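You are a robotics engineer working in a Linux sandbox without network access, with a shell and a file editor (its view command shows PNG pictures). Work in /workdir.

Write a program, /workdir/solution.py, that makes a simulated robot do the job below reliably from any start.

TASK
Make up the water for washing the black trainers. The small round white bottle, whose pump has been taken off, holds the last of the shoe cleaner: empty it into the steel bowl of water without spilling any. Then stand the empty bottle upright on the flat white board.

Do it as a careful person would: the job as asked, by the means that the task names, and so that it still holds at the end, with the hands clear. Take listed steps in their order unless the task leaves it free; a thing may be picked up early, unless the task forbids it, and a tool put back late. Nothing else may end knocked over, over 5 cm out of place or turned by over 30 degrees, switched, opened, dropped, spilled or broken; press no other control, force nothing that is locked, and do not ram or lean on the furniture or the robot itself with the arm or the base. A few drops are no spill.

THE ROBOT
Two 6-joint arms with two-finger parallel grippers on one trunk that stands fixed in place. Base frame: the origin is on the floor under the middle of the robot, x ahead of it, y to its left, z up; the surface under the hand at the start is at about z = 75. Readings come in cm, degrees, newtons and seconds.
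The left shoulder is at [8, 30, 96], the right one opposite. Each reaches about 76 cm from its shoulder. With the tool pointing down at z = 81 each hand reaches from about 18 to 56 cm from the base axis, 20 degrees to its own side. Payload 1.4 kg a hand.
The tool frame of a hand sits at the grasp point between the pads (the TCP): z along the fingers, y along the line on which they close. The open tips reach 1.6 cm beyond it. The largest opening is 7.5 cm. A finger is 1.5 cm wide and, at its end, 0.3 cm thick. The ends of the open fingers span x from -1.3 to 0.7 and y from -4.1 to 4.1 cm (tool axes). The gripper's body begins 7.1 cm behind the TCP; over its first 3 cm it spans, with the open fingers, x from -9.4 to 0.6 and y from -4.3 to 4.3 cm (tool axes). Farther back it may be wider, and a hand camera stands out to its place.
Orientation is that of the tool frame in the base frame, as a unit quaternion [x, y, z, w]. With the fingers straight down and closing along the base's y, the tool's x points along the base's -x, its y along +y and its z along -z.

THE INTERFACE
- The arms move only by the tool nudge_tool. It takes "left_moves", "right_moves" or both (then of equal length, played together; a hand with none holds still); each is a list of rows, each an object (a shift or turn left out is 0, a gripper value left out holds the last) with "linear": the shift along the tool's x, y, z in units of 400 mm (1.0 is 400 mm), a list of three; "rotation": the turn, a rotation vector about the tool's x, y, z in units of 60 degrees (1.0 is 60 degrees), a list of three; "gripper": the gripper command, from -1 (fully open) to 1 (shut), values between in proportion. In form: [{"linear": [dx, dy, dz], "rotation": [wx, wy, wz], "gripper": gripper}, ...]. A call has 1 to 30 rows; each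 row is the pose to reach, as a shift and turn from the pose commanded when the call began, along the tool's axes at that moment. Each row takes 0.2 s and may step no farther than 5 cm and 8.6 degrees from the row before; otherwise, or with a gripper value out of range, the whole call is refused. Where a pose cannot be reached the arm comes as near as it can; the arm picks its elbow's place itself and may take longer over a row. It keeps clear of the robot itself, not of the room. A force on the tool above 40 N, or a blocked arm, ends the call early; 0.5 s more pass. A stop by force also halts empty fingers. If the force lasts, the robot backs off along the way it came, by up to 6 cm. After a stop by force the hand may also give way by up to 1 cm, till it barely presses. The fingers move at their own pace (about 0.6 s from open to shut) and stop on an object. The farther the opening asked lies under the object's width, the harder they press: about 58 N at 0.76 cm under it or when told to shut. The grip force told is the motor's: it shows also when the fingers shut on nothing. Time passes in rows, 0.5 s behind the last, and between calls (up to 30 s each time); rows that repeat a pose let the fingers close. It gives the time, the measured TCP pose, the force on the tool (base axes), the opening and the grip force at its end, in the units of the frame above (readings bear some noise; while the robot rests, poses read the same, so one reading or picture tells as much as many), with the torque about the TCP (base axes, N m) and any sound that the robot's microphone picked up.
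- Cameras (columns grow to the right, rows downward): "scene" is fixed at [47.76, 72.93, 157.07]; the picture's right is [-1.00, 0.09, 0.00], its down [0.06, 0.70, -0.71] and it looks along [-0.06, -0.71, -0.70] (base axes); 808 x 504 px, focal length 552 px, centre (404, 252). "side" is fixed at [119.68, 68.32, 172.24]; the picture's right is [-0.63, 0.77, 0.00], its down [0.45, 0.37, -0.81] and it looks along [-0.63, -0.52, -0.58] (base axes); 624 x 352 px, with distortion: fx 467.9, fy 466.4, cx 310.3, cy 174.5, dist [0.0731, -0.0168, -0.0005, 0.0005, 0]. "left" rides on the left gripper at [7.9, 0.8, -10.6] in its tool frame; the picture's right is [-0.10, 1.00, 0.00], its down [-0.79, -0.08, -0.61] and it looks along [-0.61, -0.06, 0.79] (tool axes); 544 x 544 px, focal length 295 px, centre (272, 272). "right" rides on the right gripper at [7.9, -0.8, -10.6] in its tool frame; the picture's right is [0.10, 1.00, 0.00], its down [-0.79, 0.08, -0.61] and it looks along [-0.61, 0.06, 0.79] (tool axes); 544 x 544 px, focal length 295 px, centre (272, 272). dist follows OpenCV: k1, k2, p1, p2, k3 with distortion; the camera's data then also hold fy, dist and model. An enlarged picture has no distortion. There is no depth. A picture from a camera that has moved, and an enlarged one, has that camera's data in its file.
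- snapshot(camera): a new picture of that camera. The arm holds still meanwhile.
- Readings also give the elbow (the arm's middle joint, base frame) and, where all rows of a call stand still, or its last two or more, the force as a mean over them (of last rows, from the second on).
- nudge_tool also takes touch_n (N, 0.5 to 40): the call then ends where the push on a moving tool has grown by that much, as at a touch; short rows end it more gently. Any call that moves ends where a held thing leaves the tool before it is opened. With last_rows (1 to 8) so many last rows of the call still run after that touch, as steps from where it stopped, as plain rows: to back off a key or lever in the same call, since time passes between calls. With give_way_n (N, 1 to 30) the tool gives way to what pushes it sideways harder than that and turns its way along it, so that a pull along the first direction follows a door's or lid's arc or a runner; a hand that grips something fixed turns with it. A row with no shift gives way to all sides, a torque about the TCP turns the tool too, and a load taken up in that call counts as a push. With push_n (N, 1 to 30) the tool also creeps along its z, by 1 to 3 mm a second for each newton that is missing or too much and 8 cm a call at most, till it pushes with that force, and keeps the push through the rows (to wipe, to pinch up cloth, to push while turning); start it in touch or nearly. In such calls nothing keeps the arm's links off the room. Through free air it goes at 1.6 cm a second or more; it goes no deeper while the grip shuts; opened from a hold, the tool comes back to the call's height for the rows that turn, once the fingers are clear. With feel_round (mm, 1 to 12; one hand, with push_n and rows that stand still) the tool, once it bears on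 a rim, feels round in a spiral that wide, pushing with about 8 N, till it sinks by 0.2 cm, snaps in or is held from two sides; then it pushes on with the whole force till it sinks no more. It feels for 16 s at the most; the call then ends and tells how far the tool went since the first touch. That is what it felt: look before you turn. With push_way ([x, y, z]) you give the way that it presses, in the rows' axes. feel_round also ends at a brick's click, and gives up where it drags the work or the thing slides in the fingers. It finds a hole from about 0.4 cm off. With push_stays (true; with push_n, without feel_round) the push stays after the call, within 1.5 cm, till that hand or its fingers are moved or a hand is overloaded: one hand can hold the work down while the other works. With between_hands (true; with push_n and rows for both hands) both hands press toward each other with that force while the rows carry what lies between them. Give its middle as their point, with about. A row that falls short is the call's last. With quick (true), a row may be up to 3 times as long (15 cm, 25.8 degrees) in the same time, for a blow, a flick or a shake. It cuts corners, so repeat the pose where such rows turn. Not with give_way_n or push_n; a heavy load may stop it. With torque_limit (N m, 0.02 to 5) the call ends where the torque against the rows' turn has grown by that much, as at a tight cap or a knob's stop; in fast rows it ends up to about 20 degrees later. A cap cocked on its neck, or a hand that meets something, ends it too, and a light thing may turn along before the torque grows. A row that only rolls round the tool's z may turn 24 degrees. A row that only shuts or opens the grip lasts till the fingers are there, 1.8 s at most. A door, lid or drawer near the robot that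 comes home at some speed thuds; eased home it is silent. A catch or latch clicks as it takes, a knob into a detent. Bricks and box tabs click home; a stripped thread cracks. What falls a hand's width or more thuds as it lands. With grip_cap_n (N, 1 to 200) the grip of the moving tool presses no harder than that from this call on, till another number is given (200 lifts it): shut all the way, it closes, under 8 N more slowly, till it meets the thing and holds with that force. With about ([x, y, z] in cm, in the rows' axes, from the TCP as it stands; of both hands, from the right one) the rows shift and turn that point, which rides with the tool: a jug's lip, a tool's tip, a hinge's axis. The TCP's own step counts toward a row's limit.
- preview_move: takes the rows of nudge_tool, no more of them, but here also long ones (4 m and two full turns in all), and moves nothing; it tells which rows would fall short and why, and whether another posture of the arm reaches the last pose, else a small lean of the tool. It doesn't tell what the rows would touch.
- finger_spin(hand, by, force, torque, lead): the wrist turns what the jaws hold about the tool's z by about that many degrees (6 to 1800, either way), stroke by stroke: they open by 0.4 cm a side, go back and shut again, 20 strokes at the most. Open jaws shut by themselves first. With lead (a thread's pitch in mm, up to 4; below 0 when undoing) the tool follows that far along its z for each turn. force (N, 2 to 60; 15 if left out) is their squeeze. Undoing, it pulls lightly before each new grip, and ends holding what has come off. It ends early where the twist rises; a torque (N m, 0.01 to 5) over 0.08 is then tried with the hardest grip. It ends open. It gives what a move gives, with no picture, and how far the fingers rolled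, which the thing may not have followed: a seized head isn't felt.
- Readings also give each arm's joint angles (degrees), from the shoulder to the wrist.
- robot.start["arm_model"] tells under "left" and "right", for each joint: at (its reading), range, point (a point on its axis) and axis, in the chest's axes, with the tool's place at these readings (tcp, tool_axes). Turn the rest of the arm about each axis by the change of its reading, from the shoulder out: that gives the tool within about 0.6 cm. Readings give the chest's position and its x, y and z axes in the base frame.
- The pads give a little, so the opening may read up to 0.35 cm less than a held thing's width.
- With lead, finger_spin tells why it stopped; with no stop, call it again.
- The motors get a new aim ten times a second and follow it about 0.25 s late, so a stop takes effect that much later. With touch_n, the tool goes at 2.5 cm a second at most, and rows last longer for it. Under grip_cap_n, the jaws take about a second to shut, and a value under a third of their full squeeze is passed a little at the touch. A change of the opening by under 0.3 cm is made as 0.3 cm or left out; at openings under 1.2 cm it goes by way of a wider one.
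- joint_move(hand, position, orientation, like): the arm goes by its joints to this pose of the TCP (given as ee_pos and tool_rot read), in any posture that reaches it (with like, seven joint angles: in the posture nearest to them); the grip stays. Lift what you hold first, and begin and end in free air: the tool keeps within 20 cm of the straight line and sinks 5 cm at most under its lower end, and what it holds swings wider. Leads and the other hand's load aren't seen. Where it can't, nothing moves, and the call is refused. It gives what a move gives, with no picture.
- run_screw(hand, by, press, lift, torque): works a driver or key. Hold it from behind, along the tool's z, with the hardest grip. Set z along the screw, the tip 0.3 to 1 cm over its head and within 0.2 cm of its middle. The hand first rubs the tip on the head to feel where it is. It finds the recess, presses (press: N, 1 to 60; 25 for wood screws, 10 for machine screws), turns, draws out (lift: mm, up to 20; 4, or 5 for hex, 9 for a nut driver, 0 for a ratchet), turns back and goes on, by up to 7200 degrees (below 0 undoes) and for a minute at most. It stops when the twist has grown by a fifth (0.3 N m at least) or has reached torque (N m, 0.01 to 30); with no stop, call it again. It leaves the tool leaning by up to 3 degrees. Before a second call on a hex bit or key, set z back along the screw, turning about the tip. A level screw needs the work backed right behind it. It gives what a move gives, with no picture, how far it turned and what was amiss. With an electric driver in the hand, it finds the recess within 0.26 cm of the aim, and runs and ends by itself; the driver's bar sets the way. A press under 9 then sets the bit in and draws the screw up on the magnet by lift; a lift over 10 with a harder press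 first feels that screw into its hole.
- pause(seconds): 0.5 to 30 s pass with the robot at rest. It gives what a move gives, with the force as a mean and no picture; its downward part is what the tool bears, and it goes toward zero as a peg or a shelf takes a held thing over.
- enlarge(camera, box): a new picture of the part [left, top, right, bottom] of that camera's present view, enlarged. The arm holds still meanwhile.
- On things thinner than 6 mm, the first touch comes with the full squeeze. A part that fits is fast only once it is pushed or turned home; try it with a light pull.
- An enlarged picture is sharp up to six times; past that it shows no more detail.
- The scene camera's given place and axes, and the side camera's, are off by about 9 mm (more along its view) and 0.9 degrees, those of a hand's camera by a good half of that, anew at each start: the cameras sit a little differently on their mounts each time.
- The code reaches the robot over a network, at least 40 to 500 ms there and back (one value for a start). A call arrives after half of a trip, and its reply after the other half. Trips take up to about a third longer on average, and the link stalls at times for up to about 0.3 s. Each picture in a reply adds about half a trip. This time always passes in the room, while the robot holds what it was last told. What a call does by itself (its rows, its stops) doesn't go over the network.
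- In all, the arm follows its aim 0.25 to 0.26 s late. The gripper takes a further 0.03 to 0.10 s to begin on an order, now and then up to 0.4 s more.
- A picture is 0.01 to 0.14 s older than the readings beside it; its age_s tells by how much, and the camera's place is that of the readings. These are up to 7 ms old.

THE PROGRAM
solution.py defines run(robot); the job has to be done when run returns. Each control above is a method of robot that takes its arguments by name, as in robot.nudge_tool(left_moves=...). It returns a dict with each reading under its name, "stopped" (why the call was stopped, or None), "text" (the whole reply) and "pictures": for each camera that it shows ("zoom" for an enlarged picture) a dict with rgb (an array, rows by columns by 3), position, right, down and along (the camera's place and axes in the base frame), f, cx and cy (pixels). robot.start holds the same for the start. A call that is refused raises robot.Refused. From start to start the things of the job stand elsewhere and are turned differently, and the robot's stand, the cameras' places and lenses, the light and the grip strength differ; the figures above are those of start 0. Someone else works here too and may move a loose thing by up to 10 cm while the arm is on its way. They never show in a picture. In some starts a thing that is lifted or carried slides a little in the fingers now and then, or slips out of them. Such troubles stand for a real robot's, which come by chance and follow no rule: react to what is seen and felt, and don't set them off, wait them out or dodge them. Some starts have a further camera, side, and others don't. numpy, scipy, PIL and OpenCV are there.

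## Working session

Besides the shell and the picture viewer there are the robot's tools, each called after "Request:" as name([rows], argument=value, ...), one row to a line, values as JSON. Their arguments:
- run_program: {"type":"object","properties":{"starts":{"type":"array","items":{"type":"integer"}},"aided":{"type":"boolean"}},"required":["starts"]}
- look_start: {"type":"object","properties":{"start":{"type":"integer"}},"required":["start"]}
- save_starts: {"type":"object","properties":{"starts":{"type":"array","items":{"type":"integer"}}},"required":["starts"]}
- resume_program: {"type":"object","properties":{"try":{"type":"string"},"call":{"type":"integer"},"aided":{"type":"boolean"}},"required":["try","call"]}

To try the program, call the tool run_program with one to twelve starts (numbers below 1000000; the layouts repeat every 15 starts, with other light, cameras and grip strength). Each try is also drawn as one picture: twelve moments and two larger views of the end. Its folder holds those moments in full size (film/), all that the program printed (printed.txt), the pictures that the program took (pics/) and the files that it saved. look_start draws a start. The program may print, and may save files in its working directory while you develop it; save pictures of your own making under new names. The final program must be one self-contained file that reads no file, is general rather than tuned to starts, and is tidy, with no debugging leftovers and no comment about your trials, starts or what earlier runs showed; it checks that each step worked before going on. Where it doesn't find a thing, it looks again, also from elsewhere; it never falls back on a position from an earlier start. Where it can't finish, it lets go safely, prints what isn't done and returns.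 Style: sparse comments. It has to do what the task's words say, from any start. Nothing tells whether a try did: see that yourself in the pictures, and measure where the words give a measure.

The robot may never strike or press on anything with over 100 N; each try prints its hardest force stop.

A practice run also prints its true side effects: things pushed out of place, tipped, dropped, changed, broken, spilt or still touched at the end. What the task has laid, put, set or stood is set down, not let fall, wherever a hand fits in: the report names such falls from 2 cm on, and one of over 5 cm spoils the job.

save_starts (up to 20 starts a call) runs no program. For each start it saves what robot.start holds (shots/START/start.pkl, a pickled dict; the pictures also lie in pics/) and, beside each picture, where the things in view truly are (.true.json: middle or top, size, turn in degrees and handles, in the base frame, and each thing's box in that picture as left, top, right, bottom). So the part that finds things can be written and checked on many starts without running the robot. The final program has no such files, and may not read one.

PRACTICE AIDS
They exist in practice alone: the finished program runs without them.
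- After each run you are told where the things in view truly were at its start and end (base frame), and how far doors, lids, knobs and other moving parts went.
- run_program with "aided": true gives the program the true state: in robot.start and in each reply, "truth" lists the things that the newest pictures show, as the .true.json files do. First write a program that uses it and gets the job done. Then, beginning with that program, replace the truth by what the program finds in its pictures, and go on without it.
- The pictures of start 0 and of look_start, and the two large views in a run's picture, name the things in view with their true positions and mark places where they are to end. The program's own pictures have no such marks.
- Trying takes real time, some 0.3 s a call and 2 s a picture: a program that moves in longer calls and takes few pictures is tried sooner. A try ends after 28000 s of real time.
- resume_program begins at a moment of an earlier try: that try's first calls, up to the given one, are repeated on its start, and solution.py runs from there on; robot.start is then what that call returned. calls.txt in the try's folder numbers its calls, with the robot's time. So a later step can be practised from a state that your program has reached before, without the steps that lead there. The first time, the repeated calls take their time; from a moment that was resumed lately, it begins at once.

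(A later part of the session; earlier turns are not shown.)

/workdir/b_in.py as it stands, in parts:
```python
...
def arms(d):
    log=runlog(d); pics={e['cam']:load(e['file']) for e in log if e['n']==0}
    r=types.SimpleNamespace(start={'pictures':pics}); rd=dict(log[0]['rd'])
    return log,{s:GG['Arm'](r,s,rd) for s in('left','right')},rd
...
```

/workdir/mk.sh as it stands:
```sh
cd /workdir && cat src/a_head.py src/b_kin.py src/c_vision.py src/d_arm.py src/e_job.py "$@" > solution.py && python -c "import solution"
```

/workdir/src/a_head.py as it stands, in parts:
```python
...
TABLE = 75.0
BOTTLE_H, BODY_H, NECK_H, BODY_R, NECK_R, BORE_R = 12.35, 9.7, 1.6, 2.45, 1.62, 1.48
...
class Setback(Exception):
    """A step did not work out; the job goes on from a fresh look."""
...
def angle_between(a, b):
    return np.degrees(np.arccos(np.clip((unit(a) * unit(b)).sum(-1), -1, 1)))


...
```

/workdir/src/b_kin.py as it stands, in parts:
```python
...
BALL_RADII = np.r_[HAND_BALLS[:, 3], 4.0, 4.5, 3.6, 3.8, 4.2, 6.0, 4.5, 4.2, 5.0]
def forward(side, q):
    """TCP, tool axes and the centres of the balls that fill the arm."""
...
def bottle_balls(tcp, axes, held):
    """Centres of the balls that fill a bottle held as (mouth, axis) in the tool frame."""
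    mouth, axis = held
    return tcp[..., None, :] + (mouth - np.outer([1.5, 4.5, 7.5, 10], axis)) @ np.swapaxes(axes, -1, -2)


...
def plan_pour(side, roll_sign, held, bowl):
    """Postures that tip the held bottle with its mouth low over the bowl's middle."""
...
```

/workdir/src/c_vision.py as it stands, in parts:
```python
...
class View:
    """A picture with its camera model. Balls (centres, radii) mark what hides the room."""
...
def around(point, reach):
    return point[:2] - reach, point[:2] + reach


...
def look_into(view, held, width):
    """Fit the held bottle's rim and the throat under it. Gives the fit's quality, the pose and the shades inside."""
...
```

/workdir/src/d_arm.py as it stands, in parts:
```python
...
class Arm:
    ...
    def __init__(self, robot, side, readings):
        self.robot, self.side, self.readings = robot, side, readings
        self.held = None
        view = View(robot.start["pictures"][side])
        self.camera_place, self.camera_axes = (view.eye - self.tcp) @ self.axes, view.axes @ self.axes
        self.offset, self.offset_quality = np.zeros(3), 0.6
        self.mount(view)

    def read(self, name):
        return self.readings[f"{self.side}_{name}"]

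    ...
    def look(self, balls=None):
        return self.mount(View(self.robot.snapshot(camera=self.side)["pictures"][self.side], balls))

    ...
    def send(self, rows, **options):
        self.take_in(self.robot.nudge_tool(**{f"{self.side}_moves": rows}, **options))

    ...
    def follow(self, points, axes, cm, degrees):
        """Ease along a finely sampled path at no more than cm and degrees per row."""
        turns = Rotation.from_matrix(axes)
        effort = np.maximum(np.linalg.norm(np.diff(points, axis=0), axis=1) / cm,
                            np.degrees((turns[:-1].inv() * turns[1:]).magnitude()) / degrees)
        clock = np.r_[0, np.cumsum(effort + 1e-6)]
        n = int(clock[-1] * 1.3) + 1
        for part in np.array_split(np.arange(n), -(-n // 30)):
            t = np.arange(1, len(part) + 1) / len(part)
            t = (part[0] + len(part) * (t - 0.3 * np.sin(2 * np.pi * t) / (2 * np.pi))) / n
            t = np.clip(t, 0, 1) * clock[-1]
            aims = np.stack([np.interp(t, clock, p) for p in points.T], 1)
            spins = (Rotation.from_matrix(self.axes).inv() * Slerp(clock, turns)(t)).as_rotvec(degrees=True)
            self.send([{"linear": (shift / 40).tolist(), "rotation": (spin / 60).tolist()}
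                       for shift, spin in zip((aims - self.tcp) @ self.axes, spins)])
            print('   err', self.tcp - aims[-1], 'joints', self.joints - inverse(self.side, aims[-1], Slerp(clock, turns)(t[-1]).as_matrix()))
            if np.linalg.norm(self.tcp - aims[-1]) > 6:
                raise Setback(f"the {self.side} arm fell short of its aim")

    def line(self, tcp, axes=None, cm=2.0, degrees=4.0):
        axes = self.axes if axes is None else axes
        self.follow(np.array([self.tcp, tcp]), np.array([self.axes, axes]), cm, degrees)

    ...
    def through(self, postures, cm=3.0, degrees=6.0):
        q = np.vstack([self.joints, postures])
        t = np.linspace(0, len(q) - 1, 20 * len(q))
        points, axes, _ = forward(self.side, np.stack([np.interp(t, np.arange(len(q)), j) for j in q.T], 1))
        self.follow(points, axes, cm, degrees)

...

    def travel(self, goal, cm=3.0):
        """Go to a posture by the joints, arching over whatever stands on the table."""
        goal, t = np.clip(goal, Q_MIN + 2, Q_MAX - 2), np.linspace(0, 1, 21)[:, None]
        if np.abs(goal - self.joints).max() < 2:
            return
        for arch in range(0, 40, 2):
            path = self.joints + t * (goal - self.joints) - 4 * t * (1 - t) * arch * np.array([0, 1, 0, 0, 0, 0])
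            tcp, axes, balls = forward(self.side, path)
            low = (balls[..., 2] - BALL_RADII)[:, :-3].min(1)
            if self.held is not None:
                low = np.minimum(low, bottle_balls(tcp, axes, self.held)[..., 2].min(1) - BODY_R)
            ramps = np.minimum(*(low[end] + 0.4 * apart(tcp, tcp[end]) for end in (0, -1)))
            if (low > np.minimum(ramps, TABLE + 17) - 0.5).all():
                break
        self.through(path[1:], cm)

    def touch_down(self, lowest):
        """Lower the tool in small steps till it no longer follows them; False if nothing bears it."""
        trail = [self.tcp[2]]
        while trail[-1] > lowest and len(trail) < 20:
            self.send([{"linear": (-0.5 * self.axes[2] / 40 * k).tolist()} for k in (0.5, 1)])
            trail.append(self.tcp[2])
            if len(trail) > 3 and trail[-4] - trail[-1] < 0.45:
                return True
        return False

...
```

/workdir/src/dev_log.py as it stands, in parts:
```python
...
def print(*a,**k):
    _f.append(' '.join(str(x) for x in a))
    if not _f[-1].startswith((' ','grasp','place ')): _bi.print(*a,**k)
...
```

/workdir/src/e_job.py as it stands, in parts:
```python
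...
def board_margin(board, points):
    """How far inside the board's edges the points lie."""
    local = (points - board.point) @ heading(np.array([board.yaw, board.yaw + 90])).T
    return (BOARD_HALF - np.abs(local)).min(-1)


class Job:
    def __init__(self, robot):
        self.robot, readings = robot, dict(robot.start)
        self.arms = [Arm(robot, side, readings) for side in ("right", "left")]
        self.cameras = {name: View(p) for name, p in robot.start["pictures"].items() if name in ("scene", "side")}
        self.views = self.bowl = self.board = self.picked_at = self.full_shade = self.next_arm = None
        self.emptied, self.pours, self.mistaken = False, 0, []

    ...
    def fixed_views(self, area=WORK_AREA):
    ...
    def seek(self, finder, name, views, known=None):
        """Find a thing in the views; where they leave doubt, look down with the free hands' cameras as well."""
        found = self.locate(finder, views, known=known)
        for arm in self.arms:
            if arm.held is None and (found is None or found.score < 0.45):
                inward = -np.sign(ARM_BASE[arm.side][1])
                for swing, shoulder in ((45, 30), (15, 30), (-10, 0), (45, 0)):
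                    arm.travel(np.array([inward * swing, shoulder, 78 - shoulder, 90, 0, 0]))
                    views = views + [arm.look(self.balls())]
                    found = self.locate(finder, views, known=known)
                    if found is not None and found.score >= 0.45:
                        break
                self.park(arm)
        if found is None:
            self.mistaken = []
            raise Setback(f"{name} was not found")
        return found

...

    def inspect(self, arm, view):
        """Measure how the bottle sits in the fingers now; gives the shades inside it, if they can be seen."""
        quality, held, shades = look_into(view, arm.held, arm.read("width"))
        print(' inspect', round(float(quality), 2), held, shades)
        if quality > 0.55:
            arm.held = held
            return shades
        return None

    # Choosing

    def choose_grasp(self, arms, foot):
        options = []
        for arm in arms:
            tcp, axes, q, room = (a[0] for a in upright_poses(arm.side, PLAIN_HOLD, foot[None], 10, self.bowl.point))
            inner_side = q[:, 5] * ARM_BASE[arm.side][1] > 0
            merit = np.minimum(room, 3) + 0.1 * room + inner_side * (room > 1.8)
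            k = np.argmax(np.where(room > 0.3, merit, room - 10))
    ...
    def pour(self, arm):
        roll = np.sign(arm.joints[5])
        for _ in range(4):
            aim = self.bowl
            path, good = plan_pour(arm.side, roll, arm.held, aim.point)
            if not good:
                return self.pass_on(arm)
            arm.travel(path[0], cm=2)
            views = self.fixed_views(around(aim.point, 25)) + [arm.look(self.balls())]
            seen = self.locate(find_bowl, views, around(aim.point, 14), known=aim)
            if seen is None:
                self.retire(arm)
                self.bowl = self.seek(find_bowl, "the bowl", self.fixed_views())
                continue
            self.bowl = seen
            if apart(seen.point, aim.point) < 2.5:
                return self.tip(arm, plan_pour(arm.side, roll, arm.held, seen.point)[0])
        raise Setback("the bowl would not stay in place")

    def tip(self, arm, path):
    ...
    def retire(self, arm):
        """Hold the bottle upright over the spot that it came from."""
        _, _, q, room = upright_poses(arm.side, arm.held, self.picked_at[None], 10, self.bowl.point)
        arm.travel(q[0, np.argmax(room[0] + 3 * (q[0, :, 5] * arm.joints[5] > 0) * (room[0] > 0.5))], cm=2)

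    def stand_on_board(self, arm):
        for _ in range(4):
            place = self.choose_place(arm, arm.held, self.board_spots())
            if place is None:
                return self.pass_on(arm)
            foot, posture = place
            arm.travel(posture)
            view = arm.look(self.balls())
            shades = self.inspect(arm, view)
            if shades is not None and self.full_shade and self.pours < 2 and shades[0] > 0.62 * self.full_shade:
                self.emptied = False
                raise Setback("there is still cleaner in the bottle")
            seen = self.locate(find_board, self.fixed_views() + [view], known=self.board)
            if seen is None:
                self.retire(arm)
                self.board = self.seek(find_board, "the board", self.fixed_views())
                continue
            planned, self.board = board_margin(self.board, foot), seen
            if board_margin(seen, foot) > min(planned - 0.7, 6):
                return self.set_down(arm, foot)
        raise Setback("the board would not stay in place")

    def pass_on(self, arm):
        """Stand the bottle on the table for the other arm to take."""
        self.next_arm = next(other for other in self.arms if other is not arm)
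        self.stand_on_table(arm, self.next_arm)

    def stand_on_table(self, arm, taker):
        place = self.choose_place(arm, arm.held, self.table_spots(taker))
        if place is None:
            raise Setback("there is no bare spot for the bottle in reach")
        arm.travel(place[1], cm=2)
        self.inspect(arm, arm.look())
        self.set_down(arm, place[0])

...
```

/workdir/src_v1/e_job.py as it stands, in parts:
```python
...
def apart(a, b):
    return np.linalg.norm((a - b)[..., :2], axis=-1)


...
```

View /workdir/v/m.png

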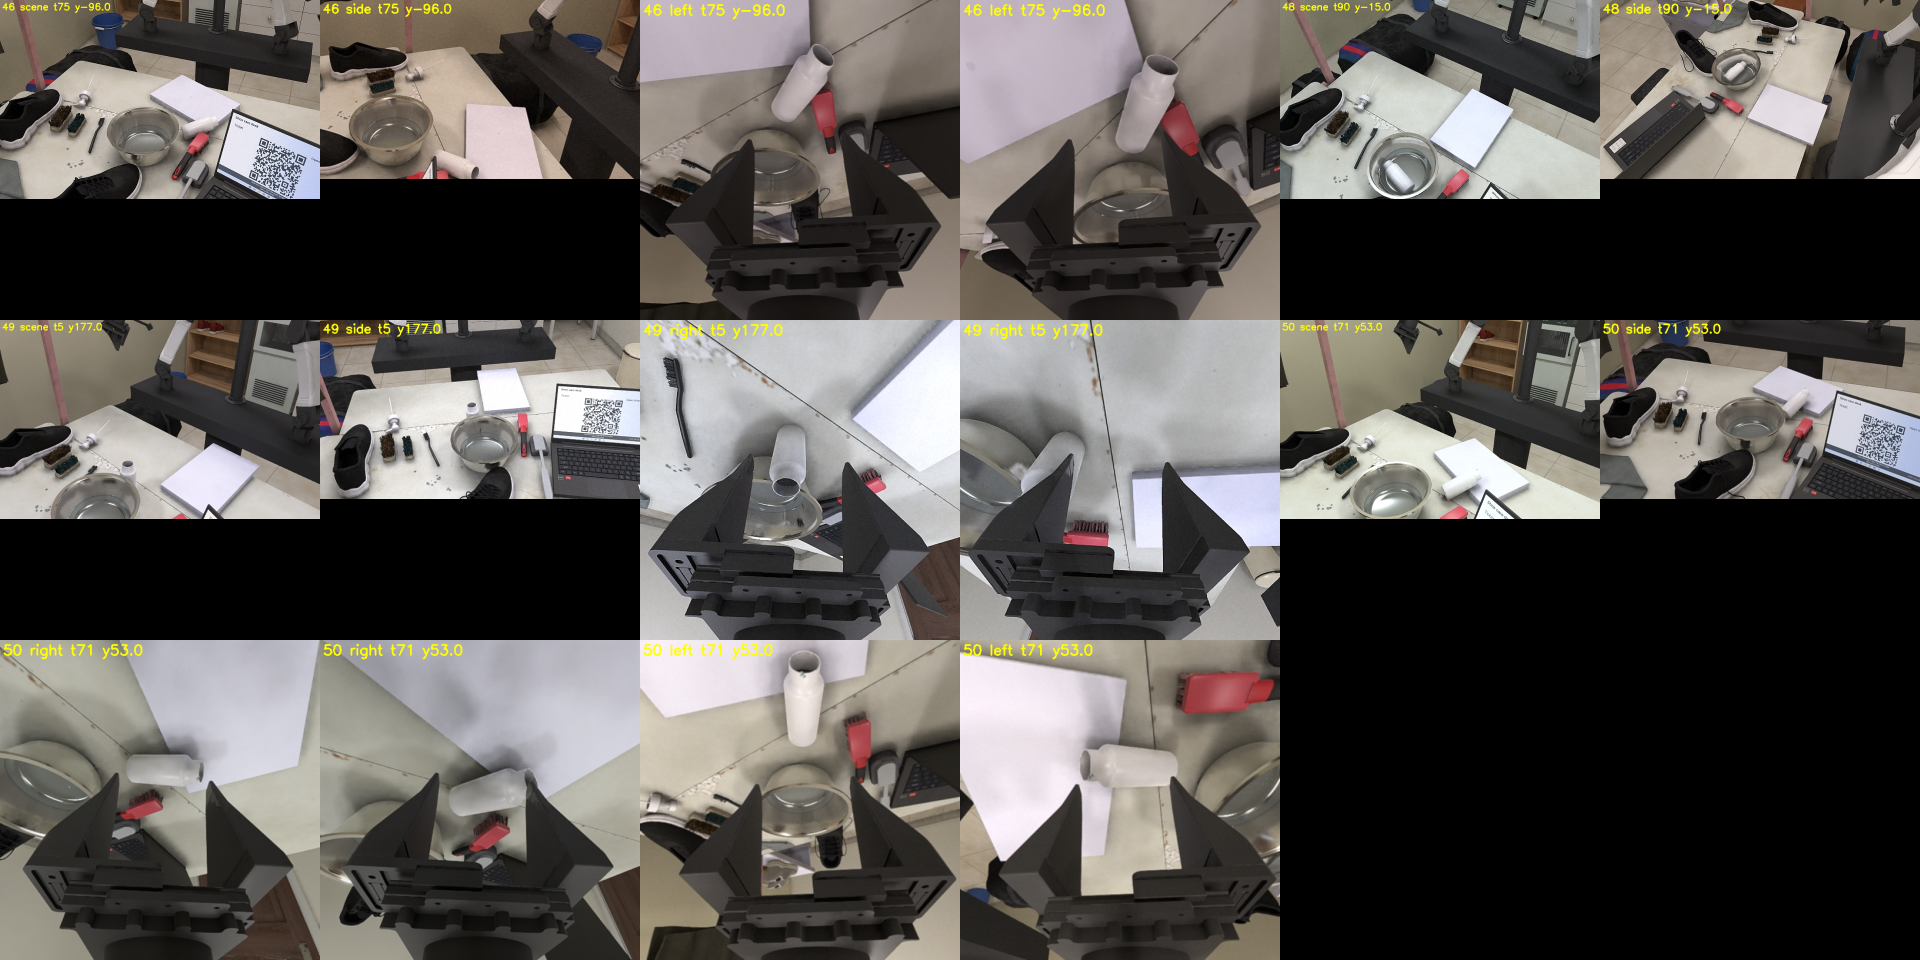

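```bash
cd /workdir && python - <<'E'
p='src/d_arm.py'; s=open(p).read()
s=s.replace("        self.held = None\n        view = View(","        self.held = self.other = None\n        view = View(")
old=s[s.index("        for part in np.array_split(np.arange(n)"):s.index("    def line(")]
new='''        lag = np.zeros(3)
        for part in np.array_split(np.arange(n), -(-n // 30)):
            rows = np.arange(1, len(part) + 1)
            t = (part[0] + rows - 0.3 * len(part) * np.sin(2 * np.pi * rows / len(part)) / (2 * np.pi)) / n
            t = np.clip(t, 0, 1) * clock[-1]
            aims = np.stack([np.interp(t, clock, p) for p in points.T], 1)
            shifts = (aims + np.outer(np.maximum(1 - rows / 5, 0), lag) - self.tcp) @ self.axes
            spins = (Rotation.from_matrix(self.axes).inv() * Slerp(clock, turns)(t)).as_rotvec(degrees=True)
            self.send([{"linear": (shift / 40).tolist(), "rotation": (spin / 60).tolist()}
                       for shift, spin in zip(shifts, spins)])
            lag = self.tcp - aims[-1]
            print('   err', lag)
            if np.linalg.norm(lag) > 5:
                raise Setback(f"the {self.side} arm fell short of its aim")

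'''
s=s.replace(old,new)
old=s[s.index("    def travel("):s.index("    def touch_down(")]
new='''    def route(self, goal):
        """Postures that lead to the goal, arching over the things on the table; None if the other arm is in the way."""
        t = np.linspace(0, 1, 21)[:, None]
        for arch in range(0, 40, 2):
            path = self.joints + t * (goal - self.joints) - 4 * t * (1 - t) * arch * np.array([0, 1, 0, 0, 0, 0])
            tcp, axes, balls = forward(self.side, path)
            low = (balls[..., 2] - BALL_RADII)[:, :-3].min(1)
            if self.held is not None:
                low = np.minimum(low, bottle_balls(tcp, axes, self.held)[..., 2].min(1) - BODY_R)
            ramps = np.minimum(*(low[end] + 0.4 * apart(tcp, tcp[end]) for end in (0, -1)))
            if (low > np.minimum(ramps, TABLE + 17) - 0.5).all():
                break
        centres, radii = self.other.balls()
        gap = (np.linalg.norm(balls[:, :, None] - centres, axis=-1) - BALL_RADII[:, None] - radii).min((1, 2))
        return path[1:] if gap.min() > min(4, gap[0] - 0.5) else None

    def travel(self, goal, cm=3.0):
        if np.abs(goal - self.joints).max() > 2:
            path = self.route(goal)
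            if path is None:
                raise Setback("the arms are in each other's way")
            self.through(path, cm)

'''
s=s.replace(old,new); open(p,'w').write(s)

p='src/e_job.py'; s=open(p).read()
s=s.replace('''for side in ("right", "left")]
''','''for side in ("right", "left")]
        self.arms[0].other, self.arms[1].other = self.arms[::-1]
''')
s=s.replace('''                    arm.travel(np.array([inward * swing, shoulder, 78 - shoulder, 90, 0, 0]))
''','''                    posture = np.array([inward * swing, shoulder, 78 - shoulder, 90, 0, 0])
                    if arm.route(posture) is None:
                        continue
                    arm.travel(posture)
''')
old=s[s.index("    def inspect("):s.index("    # Choosing")]
new='''    def inspect(self, arm, view):
        """Measure how the bottle sits in the fingers now. Gives the shades of its bottom, if that is in sight."""
        quality, (mouth, axis), shades = look_into(view, arm.held, arm.read("width"))
        print(' inspect', round(float(quality), 2), mouth, axis, shades)
        if quality < 0.47:
            return None
        arm.held = mouth, axis
        return shades if angle_between(arm.camera_place + arm.offset - mouth, axis) < 12 else None

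'''
s=s.replace(old,new)
s=s.replace('''            views = self.fixed_views(around(aim.point, 25)) + [arm.look(self.balls())]
''','''            views = self.fixed_views(around(aim.point, 25)) + [arm.look(self.balls())]
            self.inspect(arm, views[-1])
''')
s=s.replace('''            if apart(seen.point, aim.point) < 2.5:
                return self.tip(arm, plan_pour(arm.side, roll, arm.held, seen.point)[0])
''','''            path, good = plan_pour(arm.side, roll, arm.held, seen.point)
            if good and apart(seen.point, aim.point) < 2.5:
                return self.tip(arm, path)
''')
s=s.replace('''            view = arm.look(self.balls())
            shades = self.inspect(arm, view)
''','''            view, planned_axis = arm.look(self.balls()), arm.held[1]
            shades = self.inspect(arm, view)
''')
s=s.replace('''            if board_margin(seen, foot) > min(planned - 0.7, 6):''','''            if board_margin(seen, foot) > min(planned - 0.7, 6) and angle_between(arm.held[1], planned_axis) < 6:''')
s=s.replace('''        self.next_arm = next(other for other in self.arms if other is not arm)
        self.stand_on_table(arm, self.next_arm)
''','''        self.next_arm = arm.other
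        self.retire(arm)
        self.stand_on_table(arm, arm.other)
''')
open(p,'w').write(s)
E
sed -i 's/arm.travel(q\[0, np.argmax(room\[0\] + 3 \* (q\[0, :, 5\] \* arm.joints\[5\] > 0) \* (room\[0\] > 0.5))\], cm=2)/best = np.argmax(room[0] + 3 * (q[0, :, 5] * arm.joints[5] > 0) * (room[0] > 0.5))\n        arm.travel(np.clip(q[0, best], Q_MIN + 2, Q_MAX - 2), cm=2)/' src/e_job.py && grep -n -A5 "def retire" src/e_job.py && sh mk.sh src/dev_log.py
cat > sm.sh <<'E'
for d in $(ls -d runs/$1_* | sort -t t -k3 -n); do echo "$(basename $d): $(grep -c '^  #' $d/trace.txt) calls; $(grep -E '^(Setback|Done|Not)' $d/trace.txt | cut -c1-70 | uniq -c | tr -s ' ' | tr '\n' ';')"; done
E
```

```text
221:    def retire(self, arm):
222-        """Hold the bottle upright over the spot that it came from."""
223-        _, _, q, room = upright_poses(arm.side, arm.held, self.picked_at[None], 10, self.bowl.point)
224-        best = np.argmax(room[0] + 3 * (q[0, :, 5] * arm.joints[5] > 0) * (room[0] > 0.5))
225-        arm.travel(np.clip(q[0, best], Q_MIN + 2, Q_MAX - 2), cm=2)
226-
```

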